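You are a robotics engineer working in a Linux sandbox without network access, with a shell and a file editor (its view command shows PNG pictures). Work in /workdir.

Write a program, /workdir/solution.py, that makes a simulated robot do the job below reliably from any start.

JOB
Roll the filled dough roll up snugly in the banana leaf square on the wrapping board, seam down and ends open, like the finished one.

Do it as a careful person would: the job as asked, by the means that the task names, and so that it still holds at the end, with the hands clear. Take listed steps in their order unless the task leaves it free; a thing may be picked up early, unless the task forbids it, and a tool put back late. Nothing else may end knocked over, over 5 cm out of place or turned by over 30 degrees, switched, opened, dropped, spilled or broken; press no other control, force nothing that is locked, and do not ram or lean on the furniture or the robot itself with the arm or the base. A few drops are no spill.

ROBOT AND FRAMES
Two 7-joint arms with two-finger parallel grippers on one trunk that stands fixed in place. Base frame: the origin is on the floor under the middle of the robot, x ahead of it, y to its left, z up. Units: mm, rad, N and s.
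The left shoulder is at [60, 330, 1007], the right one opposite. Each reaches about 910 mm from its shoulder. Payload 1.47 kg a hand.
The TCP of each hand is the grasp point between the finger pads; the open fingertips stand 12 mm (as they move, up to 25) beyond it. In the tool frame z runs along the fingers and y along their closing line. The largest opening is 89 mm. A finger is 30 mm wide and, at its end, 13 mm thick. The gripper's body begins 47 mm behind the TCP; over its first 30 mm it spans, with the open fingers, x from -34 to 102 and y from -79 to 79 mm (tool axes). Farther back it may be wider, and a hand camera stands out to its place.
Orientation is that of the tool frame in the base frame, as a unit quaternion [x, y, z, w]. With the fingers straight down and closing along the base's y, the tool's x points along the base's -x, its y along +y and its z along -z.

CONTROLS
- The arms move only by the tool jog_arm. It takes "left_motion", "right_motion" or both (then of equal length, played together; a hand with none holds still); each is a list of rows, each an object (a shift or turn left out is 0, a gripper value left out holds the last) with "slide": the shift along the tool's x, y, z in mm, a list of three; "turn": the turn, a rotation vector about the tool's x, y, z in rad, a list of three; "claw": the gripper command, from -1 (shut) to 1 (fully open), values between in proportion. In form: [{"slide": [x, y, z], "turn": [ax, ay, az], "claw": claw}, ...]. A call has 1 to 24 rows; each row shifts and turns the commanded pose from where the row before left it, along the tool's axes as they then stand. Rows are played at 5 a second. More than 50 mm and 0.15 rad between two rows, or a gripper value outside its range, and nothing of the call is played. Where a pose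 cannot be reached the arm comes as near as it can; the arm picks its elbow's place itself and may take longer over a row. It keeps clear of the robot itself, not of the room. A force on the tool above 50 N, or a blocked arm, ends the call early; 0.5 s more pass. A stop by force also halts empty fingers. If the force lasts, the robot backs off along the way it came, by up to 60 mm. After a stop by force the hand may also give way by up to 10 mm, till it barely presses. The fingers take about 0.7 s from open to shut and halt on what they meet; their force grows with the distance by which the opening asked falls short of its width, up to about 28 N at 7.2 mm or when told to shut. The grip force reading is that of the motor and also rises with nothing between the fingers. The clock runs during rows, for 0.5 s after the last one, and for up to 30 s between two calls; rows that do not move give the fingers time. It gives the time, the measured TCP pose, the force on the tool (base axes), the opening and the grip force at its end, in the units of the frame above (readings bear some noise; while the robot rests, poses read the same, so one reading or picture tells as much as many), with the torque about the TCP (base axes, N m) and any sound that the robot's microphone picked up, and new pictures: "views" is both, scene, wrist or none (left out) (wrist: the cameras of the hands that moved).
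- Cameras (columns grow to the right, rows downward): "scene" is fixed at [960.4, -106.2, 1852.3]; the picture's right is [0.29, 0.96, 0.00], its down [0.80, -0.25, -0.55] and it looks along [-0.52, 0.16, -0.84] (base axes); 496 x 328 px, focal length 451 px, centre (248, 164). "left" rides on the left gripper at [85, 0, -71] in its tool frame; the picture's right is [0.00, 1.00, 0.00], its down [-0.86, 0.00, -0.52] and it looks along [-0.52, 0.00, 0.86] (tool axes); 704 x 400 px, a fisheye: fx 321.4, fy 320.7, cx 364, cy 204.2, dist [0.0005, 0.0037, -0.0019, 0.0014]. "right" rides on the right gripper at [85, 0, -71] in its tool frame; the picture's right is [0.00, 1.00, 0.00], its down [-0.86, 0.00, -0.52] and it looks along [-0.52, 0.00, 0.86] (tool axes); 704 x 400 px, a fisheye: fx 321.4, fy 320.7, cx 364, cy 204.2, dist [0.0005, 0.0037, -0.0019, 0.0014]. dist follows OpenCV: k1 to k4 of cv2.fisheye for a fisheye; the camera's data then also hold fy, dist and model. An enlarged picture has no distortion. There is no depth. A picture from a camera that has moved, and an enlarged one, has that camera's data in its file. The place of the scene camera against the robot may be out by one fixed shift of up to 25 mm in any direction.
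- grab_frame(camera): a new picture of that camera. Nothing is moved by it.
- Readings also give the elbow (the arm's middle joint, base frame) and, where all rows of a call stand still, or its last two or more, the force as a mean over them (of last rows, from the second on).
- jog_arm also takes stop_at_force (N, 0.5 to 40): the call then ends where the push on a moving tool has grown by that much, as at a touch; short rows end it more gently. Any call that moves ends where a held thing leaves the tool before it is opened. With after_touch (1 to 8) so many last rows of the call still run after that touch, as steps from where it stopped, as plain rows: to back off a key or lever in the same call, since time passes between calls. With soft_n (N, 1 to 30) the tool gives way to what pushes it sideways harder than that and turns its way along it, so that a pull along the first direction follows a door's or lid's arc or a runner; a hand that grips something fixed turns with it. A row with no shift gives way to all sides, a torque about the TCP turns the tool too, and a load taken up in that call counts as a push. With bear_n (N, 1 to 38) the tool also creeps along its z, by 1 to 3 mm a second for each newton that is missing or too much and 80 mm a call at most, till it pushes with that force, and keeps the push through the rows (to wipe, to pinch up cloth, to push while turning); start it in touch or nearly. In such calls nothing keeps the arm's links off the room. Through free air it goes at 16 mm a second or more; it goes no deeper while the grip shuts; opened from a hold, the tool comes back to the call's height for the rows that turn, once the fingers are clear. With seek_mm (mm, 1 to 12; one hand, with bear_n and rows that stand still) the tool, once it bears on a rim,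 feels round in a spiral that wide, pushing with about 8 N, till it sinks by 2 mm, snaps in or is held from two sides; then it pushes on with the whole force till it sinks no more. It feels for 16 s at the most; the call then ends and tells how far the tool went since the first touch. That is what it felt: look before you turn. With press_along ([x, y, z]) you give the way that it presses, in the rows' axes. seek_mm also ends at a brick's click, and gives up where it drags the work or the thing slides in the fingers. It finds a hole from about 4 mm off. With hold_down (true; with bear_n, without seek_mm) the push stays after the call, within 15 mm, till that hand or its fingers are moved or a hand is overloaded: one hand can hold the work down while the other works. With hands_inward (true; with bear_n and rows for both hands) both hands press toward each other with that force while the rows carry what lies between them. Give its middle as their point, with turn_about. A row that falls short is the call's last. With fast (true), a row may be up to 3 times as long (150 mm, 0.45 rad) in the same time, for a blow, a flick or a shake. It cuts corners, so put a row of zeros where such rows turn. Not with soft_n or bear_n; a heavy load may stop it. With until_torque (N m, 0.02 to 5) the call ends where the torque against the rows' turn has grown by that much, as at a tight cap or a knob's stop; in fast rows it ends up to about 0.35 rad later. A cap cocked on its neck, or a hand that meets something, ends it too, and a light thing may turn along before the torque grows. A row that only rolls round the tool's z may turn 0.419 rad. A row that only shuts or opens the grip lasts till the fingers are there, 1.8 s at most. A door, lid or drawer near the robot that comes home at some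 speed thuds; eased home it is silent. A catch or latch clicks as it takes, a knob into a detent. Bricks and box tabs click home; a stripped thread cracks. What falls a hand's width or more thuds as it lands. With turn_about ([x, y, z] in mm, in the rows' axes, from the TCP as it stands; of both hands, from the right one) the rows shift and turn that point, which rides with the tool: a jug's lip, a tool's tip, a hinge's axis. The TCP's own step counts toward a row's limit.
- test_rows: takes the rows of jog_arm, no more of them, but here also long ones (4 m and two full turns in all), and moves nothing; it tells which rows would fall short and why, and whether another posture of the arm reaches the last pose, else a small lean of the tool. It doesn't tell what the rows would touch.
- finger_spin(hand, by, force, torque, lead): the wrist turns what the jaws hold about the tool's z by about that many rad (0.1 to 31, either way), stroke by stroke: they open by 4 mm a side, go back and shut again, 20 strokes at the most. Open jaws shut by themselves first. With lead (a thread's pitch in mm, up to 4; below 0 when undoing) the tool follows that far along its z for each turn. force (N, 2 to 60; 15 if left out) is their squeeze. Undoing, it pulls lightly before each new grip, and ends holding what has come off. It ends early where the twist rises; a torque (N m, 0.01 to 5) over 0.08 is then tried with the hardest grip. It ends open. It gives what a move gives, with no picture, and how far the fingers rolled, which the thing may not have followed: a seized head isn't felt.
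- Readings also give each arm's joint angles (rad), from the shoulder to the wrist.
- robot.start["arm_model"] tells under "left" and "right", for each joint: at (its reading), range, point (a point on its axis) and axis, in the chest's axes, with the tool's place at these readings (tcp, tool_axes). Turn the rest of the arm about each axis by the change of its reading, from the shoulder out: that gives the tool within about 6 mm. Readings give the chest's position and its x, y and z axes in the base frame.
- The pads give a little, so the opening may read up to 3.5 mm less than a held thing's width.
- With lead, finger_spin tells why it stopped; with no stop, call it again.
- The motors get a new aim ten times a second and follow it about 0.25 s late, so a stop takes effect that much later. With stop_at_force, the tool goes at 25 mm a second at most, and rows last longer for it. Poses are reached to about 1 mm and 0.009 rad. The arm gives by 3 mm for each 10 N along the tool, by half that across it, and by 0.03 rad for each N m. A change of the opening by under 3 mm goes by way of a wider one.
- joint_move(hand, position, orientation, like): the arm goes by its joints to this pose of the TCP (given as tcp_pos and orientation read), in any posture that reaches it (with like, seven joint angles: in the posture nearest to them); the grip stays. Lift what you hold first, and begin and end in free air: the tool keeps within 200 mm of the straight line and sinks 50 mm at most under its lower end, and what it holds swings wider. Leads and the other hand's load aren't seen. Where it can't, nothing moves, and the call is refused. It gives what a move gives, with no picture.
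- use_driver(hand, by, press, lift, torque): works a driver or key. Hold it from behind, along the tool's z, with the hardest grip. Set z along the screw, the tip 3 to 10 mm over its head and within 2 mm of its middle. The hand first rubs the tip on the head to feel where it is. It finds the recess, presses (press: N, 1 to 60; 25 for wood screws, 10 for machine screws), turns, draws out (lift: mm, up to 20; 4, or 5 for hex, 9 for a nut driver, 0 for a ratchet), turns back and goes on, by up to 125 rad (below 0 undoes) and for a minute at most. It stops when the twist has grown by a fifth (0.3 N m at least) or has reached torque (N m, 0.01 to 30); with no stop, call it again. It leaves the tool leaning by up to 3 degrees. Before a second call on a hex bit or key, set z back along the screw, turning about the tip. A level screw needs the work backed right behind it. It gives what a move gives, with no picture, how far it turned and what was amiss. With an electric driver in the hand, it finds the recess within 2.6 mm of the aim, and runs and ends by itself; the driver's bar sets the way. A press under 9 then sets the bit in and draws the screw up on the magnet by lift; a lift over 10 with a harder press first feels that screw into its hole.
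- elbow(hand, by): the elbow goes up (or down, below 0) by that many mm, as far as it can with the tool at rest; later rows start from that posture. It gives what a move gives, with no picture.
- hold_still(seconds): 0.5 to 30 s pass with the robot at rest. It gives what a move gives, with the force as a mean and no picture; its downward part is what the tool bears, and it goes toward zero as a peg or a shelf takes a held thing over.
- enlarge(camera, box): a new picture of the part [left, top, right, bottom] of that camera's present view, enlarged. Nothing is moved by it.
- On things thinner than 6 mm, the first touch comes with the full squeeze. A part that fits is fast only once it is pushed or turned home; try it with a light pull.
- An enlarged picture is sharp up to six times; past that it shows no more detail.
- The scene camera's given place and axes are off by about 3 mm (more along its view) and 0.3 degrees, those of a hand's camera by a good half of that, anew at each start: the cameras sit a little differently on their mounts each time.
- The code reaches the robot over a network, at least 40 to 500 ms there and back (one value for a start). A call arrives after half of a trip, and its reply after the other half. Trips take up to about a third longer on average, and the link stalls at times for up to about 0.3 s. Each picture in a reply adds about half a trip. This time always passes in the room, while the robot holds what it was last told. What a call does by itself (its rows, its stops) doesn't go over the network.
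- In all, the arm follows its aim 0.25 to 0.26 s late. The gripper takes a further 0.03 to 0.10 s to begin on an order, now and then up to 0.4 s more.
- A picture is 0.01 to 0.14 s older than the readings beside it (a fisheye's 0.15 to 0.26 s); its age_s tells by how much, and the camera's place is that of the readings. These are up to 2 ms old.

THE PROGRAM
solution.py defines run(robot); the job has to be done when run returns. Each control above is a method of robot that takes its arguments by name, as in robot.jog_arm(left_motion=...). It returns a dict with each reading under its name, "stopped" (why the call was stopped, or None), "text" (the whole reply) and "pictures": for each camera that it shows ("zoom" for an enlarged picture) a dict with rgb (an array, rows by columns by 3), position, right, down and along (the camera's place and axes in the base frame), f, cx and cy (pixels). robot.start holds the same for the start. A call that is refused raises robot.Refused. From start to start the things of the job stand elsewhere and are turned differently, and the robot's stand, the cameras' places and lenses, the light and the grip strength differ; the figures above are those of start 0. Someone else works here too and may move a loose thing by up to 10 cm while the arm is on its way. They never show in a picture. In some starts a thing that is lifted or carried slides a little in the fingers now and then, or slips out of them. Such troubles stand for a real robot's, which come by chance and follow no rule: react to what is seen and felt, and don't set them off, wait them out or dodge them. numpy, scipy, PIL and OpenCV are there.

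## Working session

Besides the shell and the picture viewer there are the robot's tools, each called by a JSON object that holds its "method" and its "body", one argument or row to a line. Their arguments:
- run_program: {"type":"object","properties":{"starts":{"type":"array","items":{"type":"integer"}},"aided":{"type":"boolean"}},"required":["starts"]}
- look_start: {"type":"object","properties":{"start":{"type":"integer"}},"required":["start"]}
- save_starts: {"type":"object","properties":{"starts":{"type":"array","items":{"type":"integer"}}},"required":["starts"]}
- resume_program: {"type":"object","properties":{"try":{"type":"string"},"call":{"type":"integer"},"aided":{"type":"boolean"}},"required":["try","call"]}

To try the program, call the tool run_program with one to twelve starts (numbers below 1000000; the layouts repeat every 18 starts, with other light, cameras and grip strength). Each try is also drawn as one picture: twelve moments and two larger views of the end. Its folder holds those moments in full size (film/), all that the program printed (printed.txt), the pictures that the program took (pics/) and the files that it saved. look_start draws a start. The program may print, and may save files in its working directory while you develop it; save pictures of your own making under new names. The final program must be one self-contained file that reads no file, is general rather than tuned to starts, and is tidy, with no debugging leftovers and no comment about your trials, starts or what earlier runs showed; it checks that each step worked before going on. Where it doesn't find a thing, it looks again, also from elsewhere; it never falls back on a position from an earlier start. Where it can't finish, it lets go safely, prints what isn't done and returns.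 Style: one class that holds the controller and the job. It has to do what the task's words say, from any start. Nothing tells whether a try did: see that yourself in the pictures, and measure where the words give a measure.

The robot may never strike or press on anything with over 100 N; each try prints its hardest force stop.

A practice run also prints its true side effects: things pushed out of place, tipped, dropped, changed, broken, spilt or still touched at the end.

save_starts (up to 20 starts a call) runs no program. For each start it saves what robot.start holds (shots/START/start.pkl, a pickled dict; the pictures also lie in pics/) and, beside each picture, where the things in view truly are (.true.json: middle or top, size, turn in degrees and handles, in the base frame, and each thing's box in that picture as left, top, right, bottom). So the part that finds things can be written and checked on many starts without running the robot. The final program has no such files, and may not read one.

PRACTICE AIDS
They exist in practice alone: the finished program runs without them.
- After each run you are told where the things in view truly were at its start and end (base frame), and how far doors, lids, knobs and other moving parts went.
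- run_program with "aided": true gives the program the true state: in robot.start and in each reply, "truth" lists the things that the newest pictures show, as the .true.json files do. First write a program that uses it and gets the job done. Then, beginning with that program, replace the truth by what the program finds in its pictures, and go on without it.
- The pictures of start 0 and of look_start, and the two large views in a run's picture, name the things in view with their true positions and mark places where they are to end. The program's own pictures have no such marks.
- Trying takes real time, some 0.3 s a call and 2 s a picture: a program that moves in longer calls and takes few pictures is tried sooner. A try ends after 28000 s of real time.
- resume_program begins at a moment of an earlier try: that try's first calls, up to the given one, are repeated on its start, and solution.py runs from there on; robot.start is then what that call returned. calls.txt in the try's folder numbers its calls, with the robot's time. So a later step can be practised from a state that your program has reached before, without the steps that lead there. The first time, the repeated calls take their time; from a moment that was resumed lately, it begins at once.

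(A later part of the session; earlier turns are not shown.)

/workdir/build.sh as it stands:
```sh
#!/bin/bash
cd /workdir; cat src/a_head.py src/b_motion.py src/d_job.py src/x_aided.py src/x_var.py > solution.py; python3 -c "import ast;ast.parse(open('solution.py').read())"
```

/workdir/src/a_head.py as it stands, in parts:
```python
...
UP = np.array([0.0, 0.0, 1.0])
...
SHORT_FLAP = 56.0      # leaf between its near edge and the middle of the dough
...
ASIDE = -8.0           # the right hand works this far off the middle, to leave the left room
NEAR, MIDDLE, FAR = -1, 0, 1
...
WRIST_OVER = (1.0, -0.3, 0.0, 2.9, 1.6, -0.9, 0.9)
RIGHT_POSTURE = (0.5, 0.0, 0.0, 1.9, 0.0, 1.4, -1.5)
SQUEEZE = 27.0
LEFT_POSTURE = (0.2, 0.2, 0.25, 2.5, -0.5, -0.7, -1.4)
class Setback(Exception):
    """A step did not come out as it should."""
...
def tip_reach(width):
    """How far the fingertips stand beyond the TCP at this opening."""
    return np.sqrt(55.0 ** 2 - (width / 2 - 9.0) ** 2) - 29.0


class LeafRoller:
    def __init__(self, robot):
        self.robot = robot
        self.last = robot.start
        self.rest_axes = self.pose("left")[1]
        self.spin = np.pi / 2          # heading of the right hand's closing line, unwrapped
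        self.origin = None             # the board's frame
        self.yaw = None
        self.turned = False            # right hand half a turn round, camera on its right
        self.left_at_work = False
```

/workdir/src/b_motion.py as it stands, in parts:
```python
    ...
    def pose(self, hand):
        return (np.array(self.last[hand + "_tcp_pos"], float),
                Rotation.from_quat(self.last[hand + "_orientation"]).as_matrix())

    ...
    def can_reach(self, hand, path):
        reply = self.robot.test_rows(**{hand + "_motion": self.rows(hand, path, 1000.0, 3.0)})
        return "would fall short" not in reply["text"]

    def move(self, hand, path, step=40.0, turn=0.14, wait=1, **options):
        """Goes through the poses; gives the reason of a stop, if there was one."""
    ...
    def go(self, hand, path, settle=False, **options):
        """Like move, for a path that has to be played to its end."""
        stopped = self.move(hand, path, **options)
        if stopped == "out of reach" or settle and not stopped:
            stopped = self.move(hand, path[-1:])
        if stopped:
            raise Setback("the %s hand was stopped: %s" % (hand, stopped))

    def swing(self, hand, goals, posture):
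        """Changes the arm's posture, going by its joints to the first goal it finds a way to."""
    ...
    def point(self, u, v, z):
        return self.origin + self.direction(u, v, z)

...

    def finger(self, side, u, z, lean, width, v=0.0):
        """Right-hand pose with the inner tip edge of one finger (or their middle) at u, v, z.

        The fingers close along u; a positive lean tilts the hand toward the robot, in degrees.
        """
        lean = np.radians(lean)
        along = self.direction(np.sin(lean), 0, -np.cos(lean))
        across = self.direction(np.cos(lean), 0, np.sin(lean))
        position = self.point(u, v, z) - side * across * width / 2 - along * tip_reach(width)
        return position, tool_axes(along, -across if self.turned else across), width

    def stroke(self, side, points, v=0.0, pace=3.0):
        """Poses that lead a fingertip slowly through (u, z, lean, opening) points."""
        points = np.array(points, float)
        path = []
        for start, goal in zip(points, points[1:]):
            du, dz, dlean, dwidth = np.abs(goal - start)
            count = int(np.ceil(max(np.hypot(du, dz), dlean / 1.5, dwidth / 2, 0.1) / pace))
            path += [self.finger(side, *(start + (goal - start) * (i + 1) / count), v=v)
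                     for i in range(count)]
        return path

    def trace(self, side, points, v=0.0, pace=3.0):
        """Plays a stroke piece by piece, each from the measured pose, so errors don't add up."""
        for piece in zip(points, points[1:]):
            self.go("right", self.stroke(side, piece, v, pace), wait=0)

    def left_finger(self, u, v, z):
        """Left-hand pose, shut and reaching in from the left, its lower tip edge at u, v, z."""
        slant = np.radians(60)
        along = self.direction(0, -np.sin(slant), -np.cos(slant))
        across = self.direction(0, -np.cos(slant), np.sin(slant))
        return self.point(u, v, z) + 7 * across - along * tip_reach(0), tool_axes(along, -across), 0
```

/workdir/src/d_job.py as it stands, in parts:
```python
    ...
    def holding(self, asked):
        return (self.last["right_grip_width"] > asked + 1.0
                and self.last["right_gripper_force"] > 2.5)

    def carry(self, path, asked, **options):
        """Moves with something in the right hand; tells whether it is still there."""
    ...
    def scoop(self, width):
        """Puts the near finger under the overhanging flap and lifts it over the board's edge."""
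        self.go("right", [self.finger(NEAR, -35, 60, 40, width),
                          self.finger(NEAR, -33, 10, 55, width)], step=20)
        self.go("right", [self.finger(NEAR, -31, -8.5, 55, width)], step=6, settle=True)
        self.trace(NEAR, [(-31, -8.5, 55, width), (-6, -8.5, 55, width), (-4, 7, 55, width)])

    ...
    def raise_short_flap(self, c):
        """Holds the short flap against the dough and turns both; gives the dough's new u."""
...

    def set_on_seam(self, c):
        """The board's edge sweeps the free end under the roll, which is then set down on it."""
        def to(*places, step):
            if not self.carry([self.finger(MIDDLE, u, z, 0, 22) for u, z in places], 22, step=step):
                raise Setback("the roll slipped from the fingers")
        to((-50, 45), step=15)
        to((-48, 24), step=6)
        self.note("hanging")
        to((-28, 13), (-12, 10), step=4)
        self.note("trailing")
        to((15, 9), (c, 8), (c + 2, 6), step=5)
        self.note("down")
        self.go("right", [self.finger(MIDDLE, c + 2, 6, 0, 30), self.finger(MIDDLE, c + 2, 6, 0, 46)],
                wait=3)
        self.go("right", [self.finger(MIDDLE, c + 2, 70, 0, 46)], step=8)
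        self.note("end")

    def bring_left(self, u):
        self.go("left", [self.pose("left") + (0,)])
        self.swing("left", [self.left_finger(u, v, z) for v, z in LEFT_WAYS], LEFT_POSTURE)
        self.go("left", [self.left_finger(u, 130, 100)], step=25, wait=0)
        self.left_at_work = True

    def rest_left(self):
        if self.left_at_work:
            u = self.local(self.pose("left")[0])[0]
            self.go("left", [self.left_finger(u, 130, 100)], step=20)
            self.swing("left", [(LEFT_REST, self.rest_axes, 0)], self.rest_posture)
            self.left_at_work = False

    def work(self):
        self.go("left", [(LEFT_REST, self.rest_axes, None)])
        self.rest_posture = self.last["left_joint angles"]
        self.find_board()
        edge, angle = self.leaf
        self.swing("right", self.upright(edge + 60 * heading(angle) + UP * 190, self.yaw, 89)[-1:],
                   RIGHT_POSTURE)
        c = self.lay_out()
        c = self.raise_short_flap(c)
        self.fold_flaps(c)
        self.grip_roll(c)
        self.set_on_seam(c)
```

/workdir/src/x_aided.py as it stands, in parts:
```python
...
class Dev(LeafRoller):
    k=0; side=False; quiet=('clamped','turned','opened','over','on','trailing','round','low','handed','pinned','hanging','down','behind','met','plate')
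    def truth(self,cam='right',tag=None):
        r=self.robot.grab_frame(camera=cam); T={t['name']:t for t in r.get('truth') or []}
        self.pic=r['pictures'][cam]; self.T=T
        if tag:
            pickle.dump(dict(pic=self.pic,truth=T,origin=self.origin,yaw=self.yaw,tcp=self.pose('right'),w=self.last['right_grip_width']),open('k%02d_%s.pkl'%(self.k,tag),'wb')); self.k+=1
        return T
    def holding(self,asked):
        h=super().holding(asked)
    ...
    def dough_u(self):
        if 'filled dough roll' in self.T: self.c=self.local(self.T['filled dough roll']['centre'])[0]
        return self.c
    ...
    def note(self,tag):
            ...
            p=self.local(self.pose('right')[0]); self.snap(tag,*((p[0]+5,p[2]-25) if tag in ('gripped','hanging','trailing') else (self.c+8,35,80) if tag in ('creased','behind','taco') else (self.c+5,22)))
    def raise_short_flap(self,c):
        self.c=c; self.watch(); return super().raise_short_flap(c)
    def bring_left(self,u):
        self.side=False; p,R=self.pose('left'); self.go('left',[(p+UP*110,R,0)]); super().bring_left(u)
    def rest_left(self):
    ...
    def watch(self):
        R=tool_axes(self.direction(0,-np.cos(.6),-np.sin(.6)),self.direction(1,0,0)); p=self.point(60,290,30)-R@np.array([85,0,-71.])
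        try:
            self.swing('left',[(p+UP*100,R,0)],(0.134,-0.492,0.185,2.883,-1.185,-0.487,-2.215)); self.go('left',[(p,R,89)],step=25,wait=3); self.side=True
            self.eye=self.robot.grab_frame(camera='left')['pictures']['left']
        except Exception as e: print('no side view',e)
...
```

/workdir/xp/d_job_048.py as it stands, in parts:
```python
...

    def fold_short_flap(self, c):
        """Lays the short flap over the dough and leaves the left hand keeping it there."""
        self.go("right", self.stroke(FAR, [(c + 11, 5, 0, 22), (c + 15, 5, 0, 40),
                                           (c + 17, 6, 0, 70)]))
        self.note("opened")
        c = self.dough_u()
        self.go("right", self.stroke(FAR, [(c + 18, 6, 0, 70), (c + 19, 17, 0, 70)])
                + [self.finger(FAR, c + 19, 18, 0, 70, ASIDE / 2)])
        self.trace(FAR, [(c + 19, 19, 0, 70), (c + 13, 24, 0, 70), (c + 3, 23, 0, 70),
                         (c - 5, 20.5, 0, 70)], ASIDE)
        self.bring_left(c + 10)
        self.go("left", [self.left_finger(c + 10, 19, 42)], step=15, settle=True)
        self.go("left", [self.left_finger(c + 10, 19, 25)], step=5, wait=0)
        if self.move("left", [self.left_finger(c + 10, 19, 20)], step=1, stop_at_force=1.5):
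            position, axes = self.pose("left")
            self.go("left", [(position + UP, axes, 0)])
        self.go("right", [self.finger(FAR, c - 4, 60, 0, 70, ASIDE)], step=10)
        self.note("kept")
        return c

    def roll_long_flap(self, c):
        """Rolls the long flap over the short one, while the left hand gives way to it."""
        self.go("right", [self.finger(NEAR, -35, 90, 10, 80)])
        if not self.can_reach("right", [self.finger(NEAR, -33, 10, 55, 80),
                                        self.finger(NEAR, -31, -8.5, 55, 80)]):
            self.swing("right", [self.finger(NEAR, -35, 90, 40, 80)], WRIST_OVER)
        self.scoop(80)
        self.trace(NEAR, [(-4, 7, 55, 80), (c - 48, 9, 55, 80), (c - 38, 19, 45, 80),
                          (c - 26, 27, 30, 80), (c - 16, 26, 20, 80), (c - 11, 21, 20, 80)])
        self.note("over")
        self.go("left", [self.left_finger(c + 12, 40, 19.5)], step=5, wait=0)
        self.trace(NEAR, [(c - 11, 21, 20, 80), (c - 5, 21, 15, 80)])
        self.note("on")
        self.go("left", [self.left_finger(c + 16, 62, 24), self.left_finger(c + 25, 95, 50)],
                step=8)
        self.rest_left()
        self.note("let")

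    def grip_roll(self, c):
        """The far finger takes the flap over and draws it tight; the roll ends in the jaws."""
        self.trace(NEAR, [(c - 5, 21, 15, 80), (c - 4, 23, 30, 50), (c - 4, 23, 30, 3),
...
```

View /workdir/m.png

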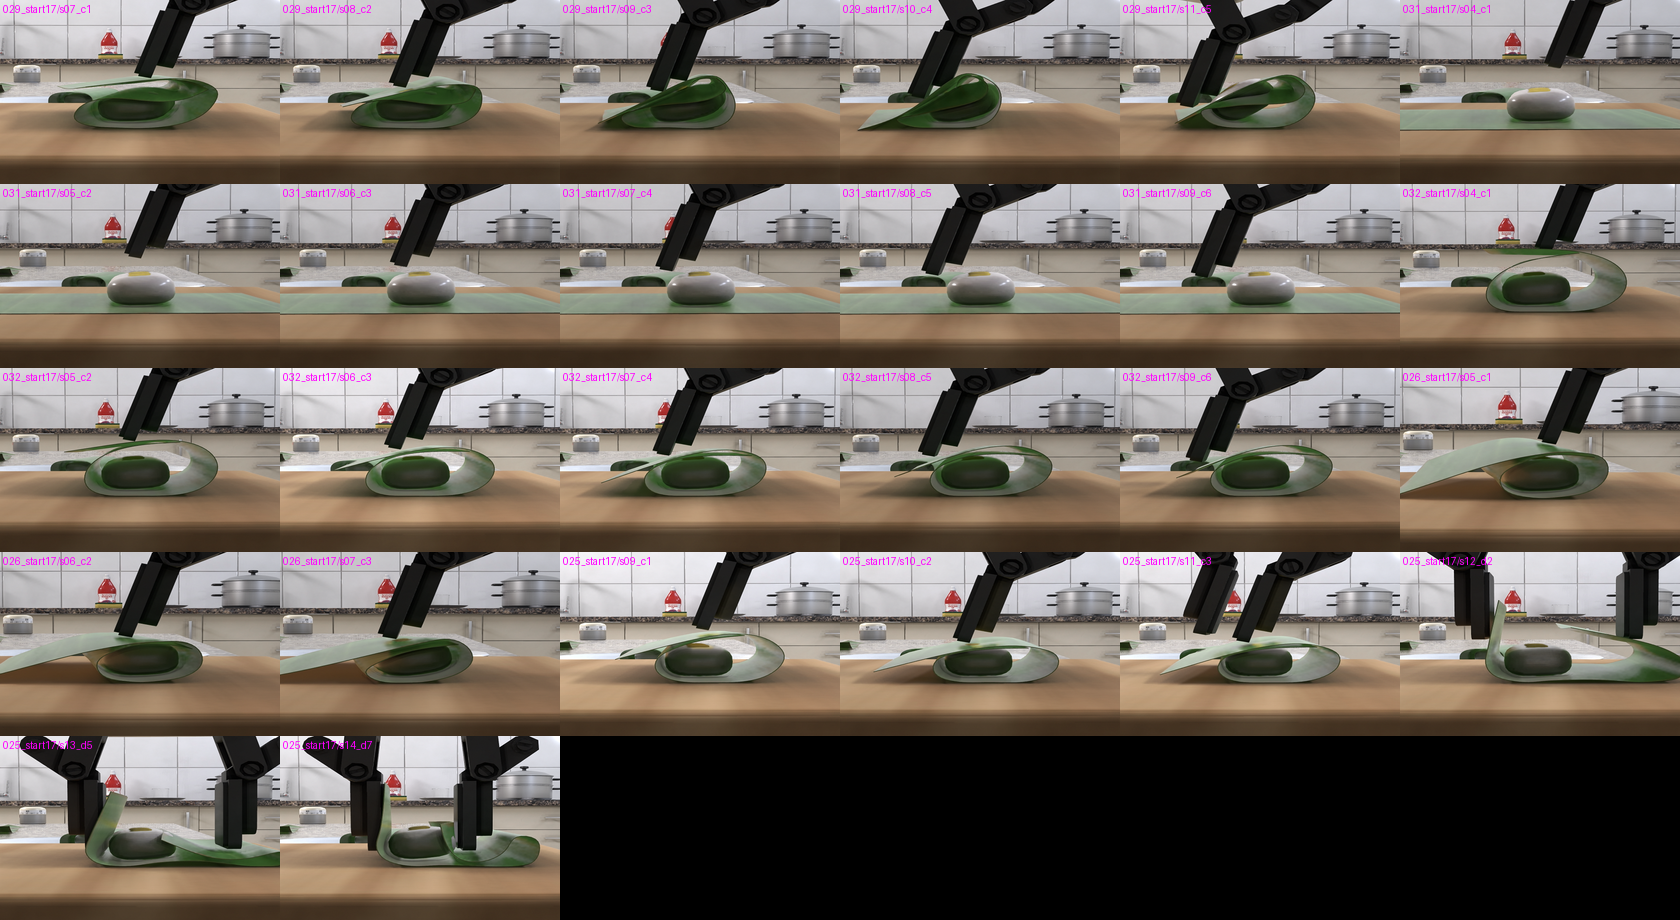

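```bash
cd /workdir && cp src/d_job.py xp/d_job_049.py && python3 - <<'E'
s=open('xp/d_job_048.py').read()
a=s.index('    def fold_short_flap'); b=s.index('    def set_on_seam')
s=s[:a]+'''    def fold_short_flap(self, c):
        """Lays the short flap over the dough and leaves the left hand keeping it there."""
        self.go("right", self.stroke(FAR, [(c + 11, 5, 0, 22), (c + 15, 5, 0, 40),
                                           (c + 17, 6, 0, 70)]))
        self.note("opened")
        c = self.dough_u()
        self.go("right", self.stroke(FAR, [(c + 18, 6, 0, 70), (c + 19, 17, 0, 70)]), wait=0)
        self.aside = ASIDE
        self.go("right", [self.finger(FAR, c + 19, 19, 0, 70)], step=4, wait=0)
        self.trace(FAR, [(c + 19, 19, 0, 70), (c + 13, 24, 0, 70), (c + 3, 23, 0, 70),
                         (c - 5, 20.5, 0, 70)])
        self.bring_left(c + 10)
        self.press_left(c + 10, 19, 0.5)
        self.go("right", [self.finger(FAR, c - 4, 60, 0, 70)], step=10)
        self.note("kept")
        return c

    def press_left(self, u, v, ease):
        """Lowers the left fingertips till they touch the top of the roll, then eases them off."""
        self.go("left", [self.left_finger(u, v, 45)], step=15, settle=True)
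        self.go("left", [self.left_finger(u, v, 24)], step=5, wait=0)
        self.move("left", [self.left_finger(u, v, 15)], step=0.7, wait=0, stop_at_force=1.2)
        position, axes = self.pose("left")
        self.go("left", [(position + UP * ease, axes, 0)], wait=0)
        print('   left z', (position - self.left_finger(u, v, 0)[0])[2].round(1), self.last['left_ft_force'])

    def roll_long_flap(self, c):
        """Rolls the long flap over the short one, while the left hand gives way to it."""
        self.go("right", [self.finger(NEAR, -35, 90, 10, 80)])
        if not self.can_reach("right", [self.finger(NEAR, -33, 10, 55, 80),
                                        self.finger(NEAR, -31, -8.5, 55, 80)]):
            self.swing("right", [self.finger(NEAR, -35, 90, 40, 80)], WRIST_OVER)
        self.scoop(80)
        self.trace(NEAR, [(-4, 7, 55, 80), (c - 48, 9, 55, 80), (c - 38, 19, 45, 80),
                          (c - 26, 27, 30, 80), (c - 16, 26, 20, 80), (c - 10, 21, 15, 80)])
        self.note("over")
        self.go("left", [self.left_finger(c + 12, 34, 20)], step=5, wait=0)
        self.trace(NEAR, [(c - 10, 21, 15, 80), (c - 4, 20, 5, 80)])
        self.note("on")
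        self.go("left", [self.left_finger(c + 16, 62, 24), self.left_finger(c + 25, 95, 50)],
                step=8)
        self.rest_left()
        self.note("let")

    def draw_tight(self, c):
        """The near fingertip rests on the long flap and draws it over the short one."""
        self.trace(NEAR, [(c - 4, 20, 5, 80), (c - 2, 20.5, 0, 80)])
        self.move("right", [self.finger(NEAR, c - 2, 14, 0, 80)], step=0.6, wait=0,
                  stop_at_force=PRESS)
        z = (self.pose("right")[0] - self.finger(NEAR, c - 2, 0, 0, 80)[0])[2]
        self.note("pinned")
        self.trace(NEAR, [(c - 2, z, 0, 80), (c + 12, z, 0, 80)], pace=1.5)
        self.note("drawn")
        return self.dough_u()

    def grip_roll(self, c):
        """While the left hand keeps the top down, the right one wraps the far side and grips."""
        self.bring_left(c)
        self.press_left(c, 21, 0)
        self.go("right", [self.finger(NEAR, c + 8, 45, 0, 80), self.finger(FAR, c + 23, 40, 0, 50)],
                step=10)
        self.go("right", [self.finger(FAR, c + 23, 22, 0, 50)], step=6, settle=True)
        self.note("plate")
        self.move("right", self.stroke(FAR, [(c + 23, 22, 0, 50), (c + 22, 15, 0, 50), (c + 19, 9.5, 0, 44),
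                                             (c + 14.5, 6.5, 0, 32), (c + 11, 6, 0, 22)]), wait=2)
        if not self.holding(22):
            raise Setback("the fingers missed the roll")
        self.go("left", [self.left_finger(c, 75, 50)], step=20, wait=0)
        if not self.carry([self.finger(MIDDLE, c, 45, 0, 22)], 22, step=10):
            raise Setback("the roll slipped from the fingers")
        self.rest_left()
        self.note("gripped")

'''+s[b:]
s=s.replace('''        self.grip_roll(c)
''','''        c = self.draw_tight(c)
        self.grip_roll(c)
''')
open('src/d_job.py','w').write(s)
p='src/b_motion.py'; s=open(p).read()
s=s.replace("def finger(self, side, u, z, lean, width, v=0.0):","def finger(self, side, u, z, lean, width):").replace("position = self.point(u, v, z) - side * across * width / 2 - along * tip_reach(width)","position = (self.point(u, self.aside, z) - side * across * width / 2\n                    - along * tip_reach(width))")
s=s.replace("points, v=0.0, pace=3.0","points, pace=3.0").replace(" / count), v=v)"," / count))").replace("piece, v, pace","piece, pace").replace("at u, v, z.\n\n        The fingers close","at u, z.\n\n        The fingers close")
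open(p,'w').write(s)
p='src/a_head.py'; s=open(p).read()
s=s.replace("        self.left_at_work = False","        self.aside = 0.0               # the v at which the right hand works\n        self.left_at_work = False").replace("SQUEEZE = 27.0","PRESS = 1.2")
open(p,'w').write(s)
p='src/x_aided.py'; s=open(p).read()
s=s.replace('''    def raise_short_flap(self,c):
        self.c=c; self.watch(); return super().raise_short_flap(c)
''','')
s=s.replace("self.side=False; p,R=self.pose('left'); self.go('left',[(p+UP*110,R,0)]); super()","p,R=self.pose('left'); self.go('left',[(p+UP*110*self.side,R,0)]); self.side=False; super()")
s=s.replace("'handed','pinned',","'handed',")
open(p,'w').write(s)
E
cat > src/x_var.py <<'E'
VARIANTS={s:dict(SHORT_FLAP=a,PRESS=f) for s,(a,f) in {1:(54,1.2),3:(57,1.2),12:(60,1.2),10:(55,2),7:(57,2),8:(60,2)}.items()}
E
./build.sh; grep -n "ASIDE\|SQUEEZE" solution.py
```

```text
25:ASIDE = -8.0           # the right hand works this far off the middle, to leave the left room
334:        self.aside = ASIDE
```

{"method": "run_program", "body": {
  "starts": [1,3,12,10,7,8],
  "aided": true
}}

```text
start 1: the program ran to its end; ended at 255 s after 154 calls; force stops 0; side effects: none; picture: runs/050_start1/film.png
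truly, at the start (base frame, mm): banana leaf square middle [646.0, 17.0, 818.0]; filled dough roll middle [462.0, 147.0, 813.0], turned 34.0 degrees; blue saucer middle [463.0, 186.0, 808.0], turned 139.0 degrees; wrapping board middle [648.0, 19.0, 809.0], turned -41.0 degrees; starch tub lid middle [728.0, 233.0, 897.0], turned 135.0 degrees; steel mixing bowl middle [651.0, 438.0, 845.0], turned 135.0 degrees; starch tub middle [728.0, 233.0, 850.0], turned 135.0 degrees; finished leaf roll middle [817.0, -166.0, 815.0], turned -53.0 degrees; white saucer middle [817.0, -166.0, 808.0], turned 135.0 degrees
truly, at the end (base frame, mm): banana leaf square middle [648.0, 17.0, 831.0]; filled dough roll middle [643.0, 17.0, 827.0], turned -40.0 degrees; wrapping board middle [648.0, 19.0, 809.0], turned -41.0 degrees; blue saucer middle [463.0, 185.0, 808.0], turned 138.0 degrees; starch tub lid middle [728.0, 233.0, 897.0], turned 135.0 degrees; starch tub middle [728.0, 233.0, 850.0], turned 135.0 degrees; finished leaf roll middle [817.0, -166.0, 815.0], turned -53.0 degrees; white saucer middle [817.0, -166.0, 808.0], turned 135.0 degrees; steel mixing bowl middle [651.0, 438.0, 845.0], turned 135.0 degrees; bean tub lid middle [824.0, 350.0, 897.0], turned 135.0 degrees; bean tub middle [824.0, 350.0, 850.0], turned 135.0 degrees
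variant {'SHORT_FLAP': 54, 'PRESS': 1.2}
survey leaf [16.8  0.2  0. ] -0.2 dough [75.2 -0.   9. ] 2
survey leaf [17.3  0.1  0. ] -0.3 dough [70.3  1.   9. ] 0
survey leaf [-19.9   0.9   0. ] 0.6 dough [33.5  2.2  9. ] 0
   left z 17.9 [0.3, 0.8, 1.6]
kept     t143 (-19 -60 -1) (86 -59 8) (-19 55 -1) (87 56 8) top 30 | D [71.8  0.2  9. ] y0 t5 | tip [-1.6 -8.2 59.6] w 69.4 Fz 0.8 2.5
let      t179 (60 -62 8) (114 -61 11) (47 53 10) (109 54 2) top 21 | D [74.   2.1  9. ] y6 t4 | tip [67.9 -7.7 19.7] w 79.4 Fz 0.4 0.0
pinned   t185 (59 -61 6) (117 -58 15) (46 53 6) (108 57 12) top 19 | D [74.   2.1  9. ] y7 t5 | tip [69.4 -8.2 15.4] w 80.1 Fz 0.7 -0.1
drawn    t189 (72 -62 7) (131 -57 15) (60 53 7) (123 58 12) top 19 | D [88.2  2.6  9. ] y6 t4 | tip [83.5 -7.6 15.7] w 80.1 Fz 1.6 0.2
   left z 19.0 [-0.2, 0.2, 0.4]
   REACH right [ 27.  31. -20.] [0.62, 1.288, -0.483, 0.335, 0.463, 1.552, 1.183] 
gripped  t226 (80 -63 48) (119 -61 36) (63 50 43) (110 53 29) top 63 | D [87.4  0.5 45. ] y0 t7 | tip [74.8 -8.8 43.8] w 26.4 Fz -0.6 0.7
end      t253 (80 -64 16) (133 -54 5) (61 48 14) (101 56 9) top 25 | D [90.2  0.3  9. ] y1 t9 | tip [67.  -7.9 69.5] w 45.7 Fz 0.1 0.5

start 3: the program ran to its end; ended at 229 s after 152 calls; force stops 0; side effects: none; picture: runs/050_start3/film.png
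truly, at the start (base frame, mm): banana leaf square middle [662.0, -61.0, 818.0]; filled dough roll middle [514.0, 119.0, 813.0], turned 112.0 degrees; blue saucer middle [489.0, 130.0, 808.0], turned 115.0 degrees; wrapping board middle [664.0, -59.0, 809.0], turned -44.0 degrees; starch tub lid middle [728.0, 163.0, 897.0], turned 135.0 degrees
truly, at the end (base frame, mm): banana leaf square middle [663.0, -72.0, 829.0]; filled dough roll middle [662.0, -71.0, 827.0], turned -44.0 degrees; wrapping board middle [664.0, -59.0, 809.0], turned -44.0 degrees; blue saucer middle [489.0, 130.0, 808.0], turned 115.0 degrees; finished leaf roll middle [817.0, -237.0, 815.0], turned -53.0 degrees; starch tub lid middle [728.0, 163.0, 897.0], turned 135.0 degrees; white saucer middle [817.0, -237.0, 808.0], turned 135.0 degrees; starch tub middle [728.0, 163.0, 850.0], turned 135.0 degrees; steel mixing bowl middle [651.0, 368.0, 845.0], turned 135.0 degrees; bean tub lid middle [824.0, 279.0, 897.0], turned 135.0 degrees; bean tub middle [824.0, 279.0, 850.0], turned 135.0 degrees
variant {'SHORT_FLAP': 57, 'PRESS': 1.2}
survey leaf [17.2 -0.1  0. ] 0.1 dough [70.1 30.1  9. ] 7
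survey leaf [17.  -0.8  0. ] 0.8 dough [75.2 -1.1  9. ] 1
survey leaf [-21.4  -1.9   0. ] 0.1 dough [37.  -3.2  9. ] 1
   left z 18.3 [-0.5, -0.7, 0.2]
kept     t128 (-19 -61 -1) (85 -61 7) (-18 54 -1) (88 54 10) top 30 | D [72.3 -0.6  9. ] y1 t5 | tip [ 0.1 -7.8 60. ] w 69.5 Fz -0.3 -0.4
let      t162 (58 -62 11) (118 -57 5) (51 53 14) (109 58 4) top 22 | D [73.7 -0.6  9. ] y3 t5 | tip [68.3 -7.9 20.3] w 79.7 Fz 0.1 -0.4
pinned   t166 (56 -62 8) (121 -54 13) (48 53 9) (108 60 14) top 19 | D [73.7 -0.6  9. ] y2 t5 | tip [70.7 -7.6 15.9] w 79.7 Fz 0.0 0.0
drawn    t170 (68 -63 13) (132 -55 1) (60 51 8) (119 59 6) top 19 | D [83.6 -2.2  9. ] y3 t12 | tip [84.  -9.2 17.4] w 80.2 Fz 2.0 -0.3
   left z 18.4 [-0.5, -0.3, 0.5]
gripped  t204 (70 -64 50) (107 -63 25) (67 53 44) (113 52 24) top 62 | D [84.3 -4.4 43. ] y0 t6 | tip [71.5 -8.9 43. ] w 25.9 Fz -0.6 -0.8
end      t227 (66 -61 13) (97 -64 11) (65 52 4) (104 53 6) top 27 | D [85.  -3.7  9. ] y0 t11 | tip [62.1 -6.5 69.7] w 45.9 Fz -0.6 -0.1

start 12: the program ran to its end; ended at 218 s after 136 calls; force stops 0; side effects: none; picture: runs/050_start12/film.png
truly, at the start (base frame, mm): banana leaf square middle [590.0, -64.0, 818.0]; filled dough roll middle [419.0, 151.0, 813.0], turned -136.0 degrees; steel mixing bowl middle [580.0, 368.0, 845.0], turned 135.0 degrees; starch tub lid middle [658.0, 163.0, 897.0], turned 135.0 degrees; starch tub middle [658.0, 163.0, 850.0], turned 135.0 degrees; blue saucer middle [388.0, 143.0, 808.0], turned 127.0 degrees; bean tub lid middle [753.0, 279.0, 897.0], turned 135.0 degrees; bean tub middle [753.0, 279.0, 850.0], turned 135.0 degrees; soup spoon middle [725.0, 456.0, 809.0], turned 139.0 degrees; wrapping board middle [592.0, -61.0, 809.0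], turned -43.0 degrees
truly, at the end (base frame, mm): banana leaf square middle [587.0, -69.0, 829.0]; filled dough roll middle [587.0, -68.0, 827.0], turned 136.0 degrees; wrapping board middle [592.0, -61.0, 809.0], turned -43.0 degrees; blue saucer middle [388.0, 143.0, 808.0], turned 127.0 degrees; starch tub lid middle [658.0, 163.0, 897.0], turned 135.0 degrees; finished leaf roll middle [746.0, -237.0, 815.0], turned -53.0 degrees; white saucer middle [746.0, -237.0, 808.0], turned 135.0 degrees; starch tub middle [658.0, 163.0, 850.0], turned 135.0 degrees; steel mixing bowl middle [580.0, 368.0, 845.0], turned 135.0 degrees; bean tub lid middle [753.0, 279.0, 897.0], turned 135.0 degrees; bean tub middle [753.0, 279.0, 850.0], turned 135.0 degrees
variant {'SHORT_FLAP': 60, 'PRESS': 1.2}
survey leaf [17.  -0.5  0. ] -0.2 dough [75.8 -1.5  9. ] 1
survey leaf [-19.4   0.5   0. ] 0.3 dough [39.1 -0.2  9. ] 1
   left z 18.0 [0.1, -0.6, 1.1]
kept     t113 (-26 -52 -2) (79 -62 7) (-15 63 -1) (88 53 6) top 29 | D [68.  -1.7  9. ] y-3 t4 | tip [-5.5 -8.5 61.1] w 69.6 Fz 0.4 0.3
let      t148 (51 -60 10) (109 -55 10) (45 56 9) (101 59 8) top 20 | D [70.9 -0.4  9. ] y4 t6 | tip [64.4 -8.2 19.2] w 79.9 Fz 0.5 -1.0
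pinned   t153 (50 -58 7) (108 -53 14) (43 56 5) (99 61 13) top 18 | D [71.7  0.3  9. ] y3 t5 | tip [67.5 -7.5 16.5] w 79.9 Fz 0.6 -0.4
drawn    t157 (61 -59 7) (120 -54 12) (57 56 7) (112 60 14) top 19 | D [83.7  0.6  9. ] y3 t6 | tip [80.3 -8.  16.7] w 79.9 Fz 0.8 -0.1
   left z 19.0 [-0.5, -0.3, 1.1]
gripped  t193 (66 -58 44) (103 -57 33) (61 56 40) (106 58 33) top 61 | D [84.4 -0.2 46. ] y-1 t2 | tip [70.5 -7.2 44.4] w 26.6 Fz -0.2 -0.2
end      t217 (62 -58 8) (116 -59 13) (62 56 6) (110 56 5) top 22 | D [86.5 -0.9  9. ] y-1 t2 | tip [63.1 -7.6 69.9] w 45.6 Fz 1.2 1.0

start 10: the program ran to its end; ended at 196 s after 136 calls; force stops 0; side effects: none; picture: runs/050_start10/film.png
truly, at the start (base frame, mm): banana leaf square middle [435.0, -150.0, 818.0]; filled dough roll middle [384.0, 150.0, 813.0], turned 57.0 degrees; wrapping board middle [438.0, -150.0, 809.0], turned -106.0 degrees; blue saucer middle [406.0, 137.0, 808.0], turned 89.0 degrees; finished leaf roll middle [410.0, -395.0, 815.0], turned -98.0 degrees; starch tub lid middle [630.0, -50.0, 897.0], turned 90.0 degrees; white saucer middle [410.0, -395.0, 808.0], turned 90.0 degrees; starch tub middle [630.0, -50.0, 850.0], turned 90.0 degrees
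truly, at the end (base frame, mm): banana leaf square middle [436.0, -146.0, 829.0]; filled dough roll middle [435.0, -147.0, 827.0], turned -106.0 degrees; wrapping board middle [438.0, -150.0, 809.0], turned -106.0 degrees; blue saucer middle [406.0, 137.0, 808.0], turned 89.0 degrees; starch tub lid middle [630.0, -50.0, 897.0], turned 90.0 degrees; starch tub middle [630.0, -50.0, 850.0], turned 90.0 degrees; finished leaf roll middle [410.0, -395.0, 815.0], turned -98.0 degrees; white saucer middle [410.0, -395.0, 808.0], turned 90.0 degrees; bean tub lid middle [780.0, -35.0, 897.0], turned 90.0 degrees; bean tub middle [780.0, -35.0, 850.0], turned 90.0 degrees
variant {'SHORT_FLAP': 55, 'PRESS': 2}
survey leaf [16.8  1.4  0. ] -2.0 dough [71.   0.4  9. ] 0
survey leaf [-20.4   1.3   0. ] -0.1 dough [34.   2.3  9. ] 2
   left z 18.3 [-0.7, 1.1, 0.9]
kept     t101 (-23 -56 -2) (87 -58 10) (-20 59 -1) (85 57 5) top 32 | D [72.6 -0.4  9. ] y3 t9 | tip [ 1.5 -8.1 59.2] w 69.7 Fz 0.0 1.7
let      t135 (71 -60 8) (131 -44 3) (42 52 11) (103 68 0) top 23 | D [76.5  0.7  9. ] y16 t2 | tip [70.2 -7.2 19.4] w 79.5 Fz -0.6 0.2
pinned   t139 (70 -60 5) (133 -41 5) (40 51 7) (100 69 2) top 19 | D [76.7 -0.2  9. ] y16 t1 | tip [72.1 -9.4 15.9] w 79.8 Fz 1.3 -0.3
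drawn    t142 (76 -59 7) (142 -46 2) (60 55 9) (121 67 1) top 18 | D [89.8  1.4  8. ] y10 t0 | tip [86.9 -7.4 16.4] w 79.8 Fz 0.7 -0.7
   left z 18.5 [-0.3, 0.2, -0.5]
gripped  t174 (82 -59 47) (127 -49 25) (60 52 40) (116 64 28) top 64 | D [89.4 -0.8 44. ] y1 t1 | tip [77.2 -8.8 43.6] w 25.8 Fz -0.7 -0.2
end      t196 (80 -59 13) (113 -57 7) (61 54 8) (102 62 8) top 27 | D [91.3 -0.2  9. ] y0 t4 | tip [69.6 -7.  71.3] w 46.4 Fz 0.2 -0.8

start 7: the program ran to its end; ended at 220 s after 164 calls; force stops 0; side effects: none; picture: runs/050_start7/film.png
truly, at the start (base frame, mm): banana leaf square middle [615.0, -92.0, 818.0]; filled dough roll middle [498.0, 108.0, 813.0], turned 114.0 degrees; blue saucer middle [455.0, 86.0, 808.0], turned 137.0 degrees; starch tub lid middle [693.0, 127.0, 897.0], turned 135.0 degrees; steel mixing bowl middle [615.0, 332.0, 845.0], turned 135.0 degrees; wrapping board middle [617.0, -90.0, 809.0], turned -42.0 degrees; starch tub middle [693.0, 127.0, 850.0], turned 135.0 degrees; bean tub lid middle [788.0, 244.0, 897.0], turned 135.0 degrees; bean tub middle [788.0, 244.0, 850.0], turned 135.0 degrees
truly, at the end (base frame, mm): banana leaf square middle [609.0, -100.0, 829.0]; filled dough roll middle [607.0, -99.0, 827.0], turned -44.0 degrees; wrapping board middle [617.0, -90.0, 809.0], turned -42.0 degrees; blue saucer middle [448.0, 82.0, 808.0], turned 138.0 degrees; starch tub lid middle [693.0, 127.0, 897.0], turned 135.0 degrees; finished leaf roll middle [781.0, -272.0, 815.0], turned -53.0 degrees; starch tub middle [693.0, 127.0, 850.0], turned 135.0 degrees; white saucer middle [781.0, -272.0, 808.0], turned 135.0 degrees; steel mixing bowl middle [615.0, 332.0, 845.0], turned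 135.0 degrees; bean tub lid middle [788.0, 244.0, 897.0], turned 135.0 degrees; bean tub middle [788.0, 244.0, 850.0], turned 135.0 degrees
variant {'SHORT_FLAP': 57, 'PRESS': 2}
   hold? False 22 22.0 1.3 None t 16.9
The dough is not in the hand; looking for it again.
survey leaf [17.4  0.2  0. ] 0.1 dough [71.7  0.5  9. ] 0
survey leaf [17.  -0.2  0. ] 0.4 dough [75.2 -0.4  9. ] 1
survey leaf [-20.   0.   0.] 0.2 dough [38.4  0.1  9. ] 1
   hold? True 22 24.8 9.8 stopped in row 4 (right hand): the held thing left the tool; the commanded pose is now the measured one t 100.7
   left z 18.3 [0.2, 0.1, 0.7]
kept     t130 (-21 -63 -2) (83 -59 13) (-24 53 -2) (85 56 8) top 30 | D [70.9 -0.3  9. ] y2 t8 | tip [-2.1 -7.1 59.8] w 69.7 Fz 0.9 0.7
let      t160 (53 -61 9) (112 -56 6) (45 53 7) (104 58 3) top 21 | D [70.9 -0.3  9. ] y3 t9 | tip [66.8 -6.6 20.7] w 79.5 Fz -0.4 -0.3
pinned   t164 (51 -62 4) (114 -57 15) (45 53 5) (107 57 13) top 19 | D [70.9 -0.3  9. ] y3 t9 | tip [69.5 -8.7 16.4] w 79.5 Fz 1.1 0.1
drawn    t168 (60 -61 14) (125 -57 0) (53 54 17) (116 58 0) top 21 | D [78.7  0.   9. ] y3 t14 | tip [82.8 -7.7 17.2] w 79.7 Fz 2.1 0.1
   left z 19.1 [0.2, -0.5, -0.4]
gripped  t199 (66 -60 49) (104 -58 25) (55 54 47) (107 57 26) top 64 | D [77.4  1.5 46. ] y1 t0 | tip [64.5 -8.6 44.4] w 26.6 Fz -1.0 -0.1
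end      t219 (64 -59 14) (97 -58 11) (59 55 11) (97 57 10) top 26 | D [81.6  1.3  9. ] y-2 t7 | tip [58.4 -8.8 69.2] w 46.1 Fz 1.2 0.2

start 8: the program ran to its end; ended at 248 s after 137 calls; force stops 0; side effects: none; picture: runs/050_start8/film.png
truly, at the start (base frame, mm): banana leaf square middle [445.0, -141.0, 818.0]; filled dough roll middle [481.0, 163.0, 813.0], turned -176.0 degrees; wrapping board middle [448.0, -142.0, 809.0], turned -94.0 degrees; blue saucer middle [494.0, 120.0, 808.0], turned 111.0 degrees; finished leaf roll middle [410.0, -395.0, 815.0], turned -98.0 degrees; white saucer middle [410.0, -395.0, 808.0], turned 90.0 degrees; starch tub lid middle [630.0, -50.0, 897.0], turned 90.0 degrees; starch tub middle [630.0, -50.0, 850.0], turned 90.0 degrees
truly, at the end (base frame, mm): banana leaf square middle [439.0, -151.0, 829.0]; filled dough roll middle [438.0, -148.0, 828.0], turned 86.0 degrees; wrapping board middle [448.0, -142.0, 809.0], turned -94.0 degrees; blue saucer middle [494.0, 114.0, 808.0], turned 110.0 degrees; starch tub lid middle [630.0, -50.0, 897.0], turned 90.0 degrees; starch tub middle [630.0, -50.0, 850.0], turned 90.0 degrees; finished leaf roll middle [410.0, -395.0, 815.0], turned -98.0 degrees; white saucer middle [410.0, -395.0, 808.0], turned 90.0 degrees; steel mixing bowl middle [720.0, 150.0, 845.0], turned 90.0 degrees; bean tub lid middle [780.0, -35.0, 897.0], turned 90.0 degrees; bean tub middle [780.0, -35.0, 850.0], turned 90.0 degrees
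variant {'SHORT_FLAP': 60, 'PRESS': 2}
survey leaf [16.2  0.5  0. ] -0.0 dough [75.  -1.4  9. ] 1
survey leaf [-21.3  -1.6   0. ] 0.2 dough [38.1 -4.   9. ] 1
   left z 18.7 [0.1, -0.2, 0.6]
kept     t127 (-26 -55 -3) (78 -63 5) (-17 60 -1) (86 51 6) top 32 | D [68.2  0.1  9. ] y-3 t5 | tip [-5.8 -8.2 60.6] w 69.9 Fz -0.1 -0.2
let      t168 (56 -62 6) (118 -51 12) (43 53 6) (99 62 7) top 23 | D [69.2  0.2  9. ] y2 t5 | tip [64.5 -8.2 19.5] w 79.6 Fz -0.1 -0.4
pinned   t174 (55 -62 11) (119 -50 10) (43 53 5) (99 62 7) top 20 | D [69.3 -0.8  9. ] y2 t0 | tip [65.9 -8.2 16.6] w 79.6 Fz 0.9 0.4
drawn    t179 (69 -63 6) (133 -51 6) (57 52 9) (113 62 7) top 19 | D [81.3 -1.   9. ] y2 t5 | tip [80.7 -8.6 17. ] w 79.6 Fz 0.2 -0.6
   left z 18.8 [0.6, 1.5, 0.0]
gripped  t218 (75 -70 57) (116 -56 26) (60 52 45) (106 58 28) top 61 | D [81.4 -2.  45. ] y-1 t5 | tip [68.6 -7.8 43.9] w 26.4 Fz -0.1 0.1
end      t246 (81 -70 20) (104 -66 15) (63 50 7) (99 56 7) top 25 | D [85.4 -2.7 10. ] y0 t8 | tip [59.8 -8.9 70.3] w 46.6 Fz -0.1 -0.4
```

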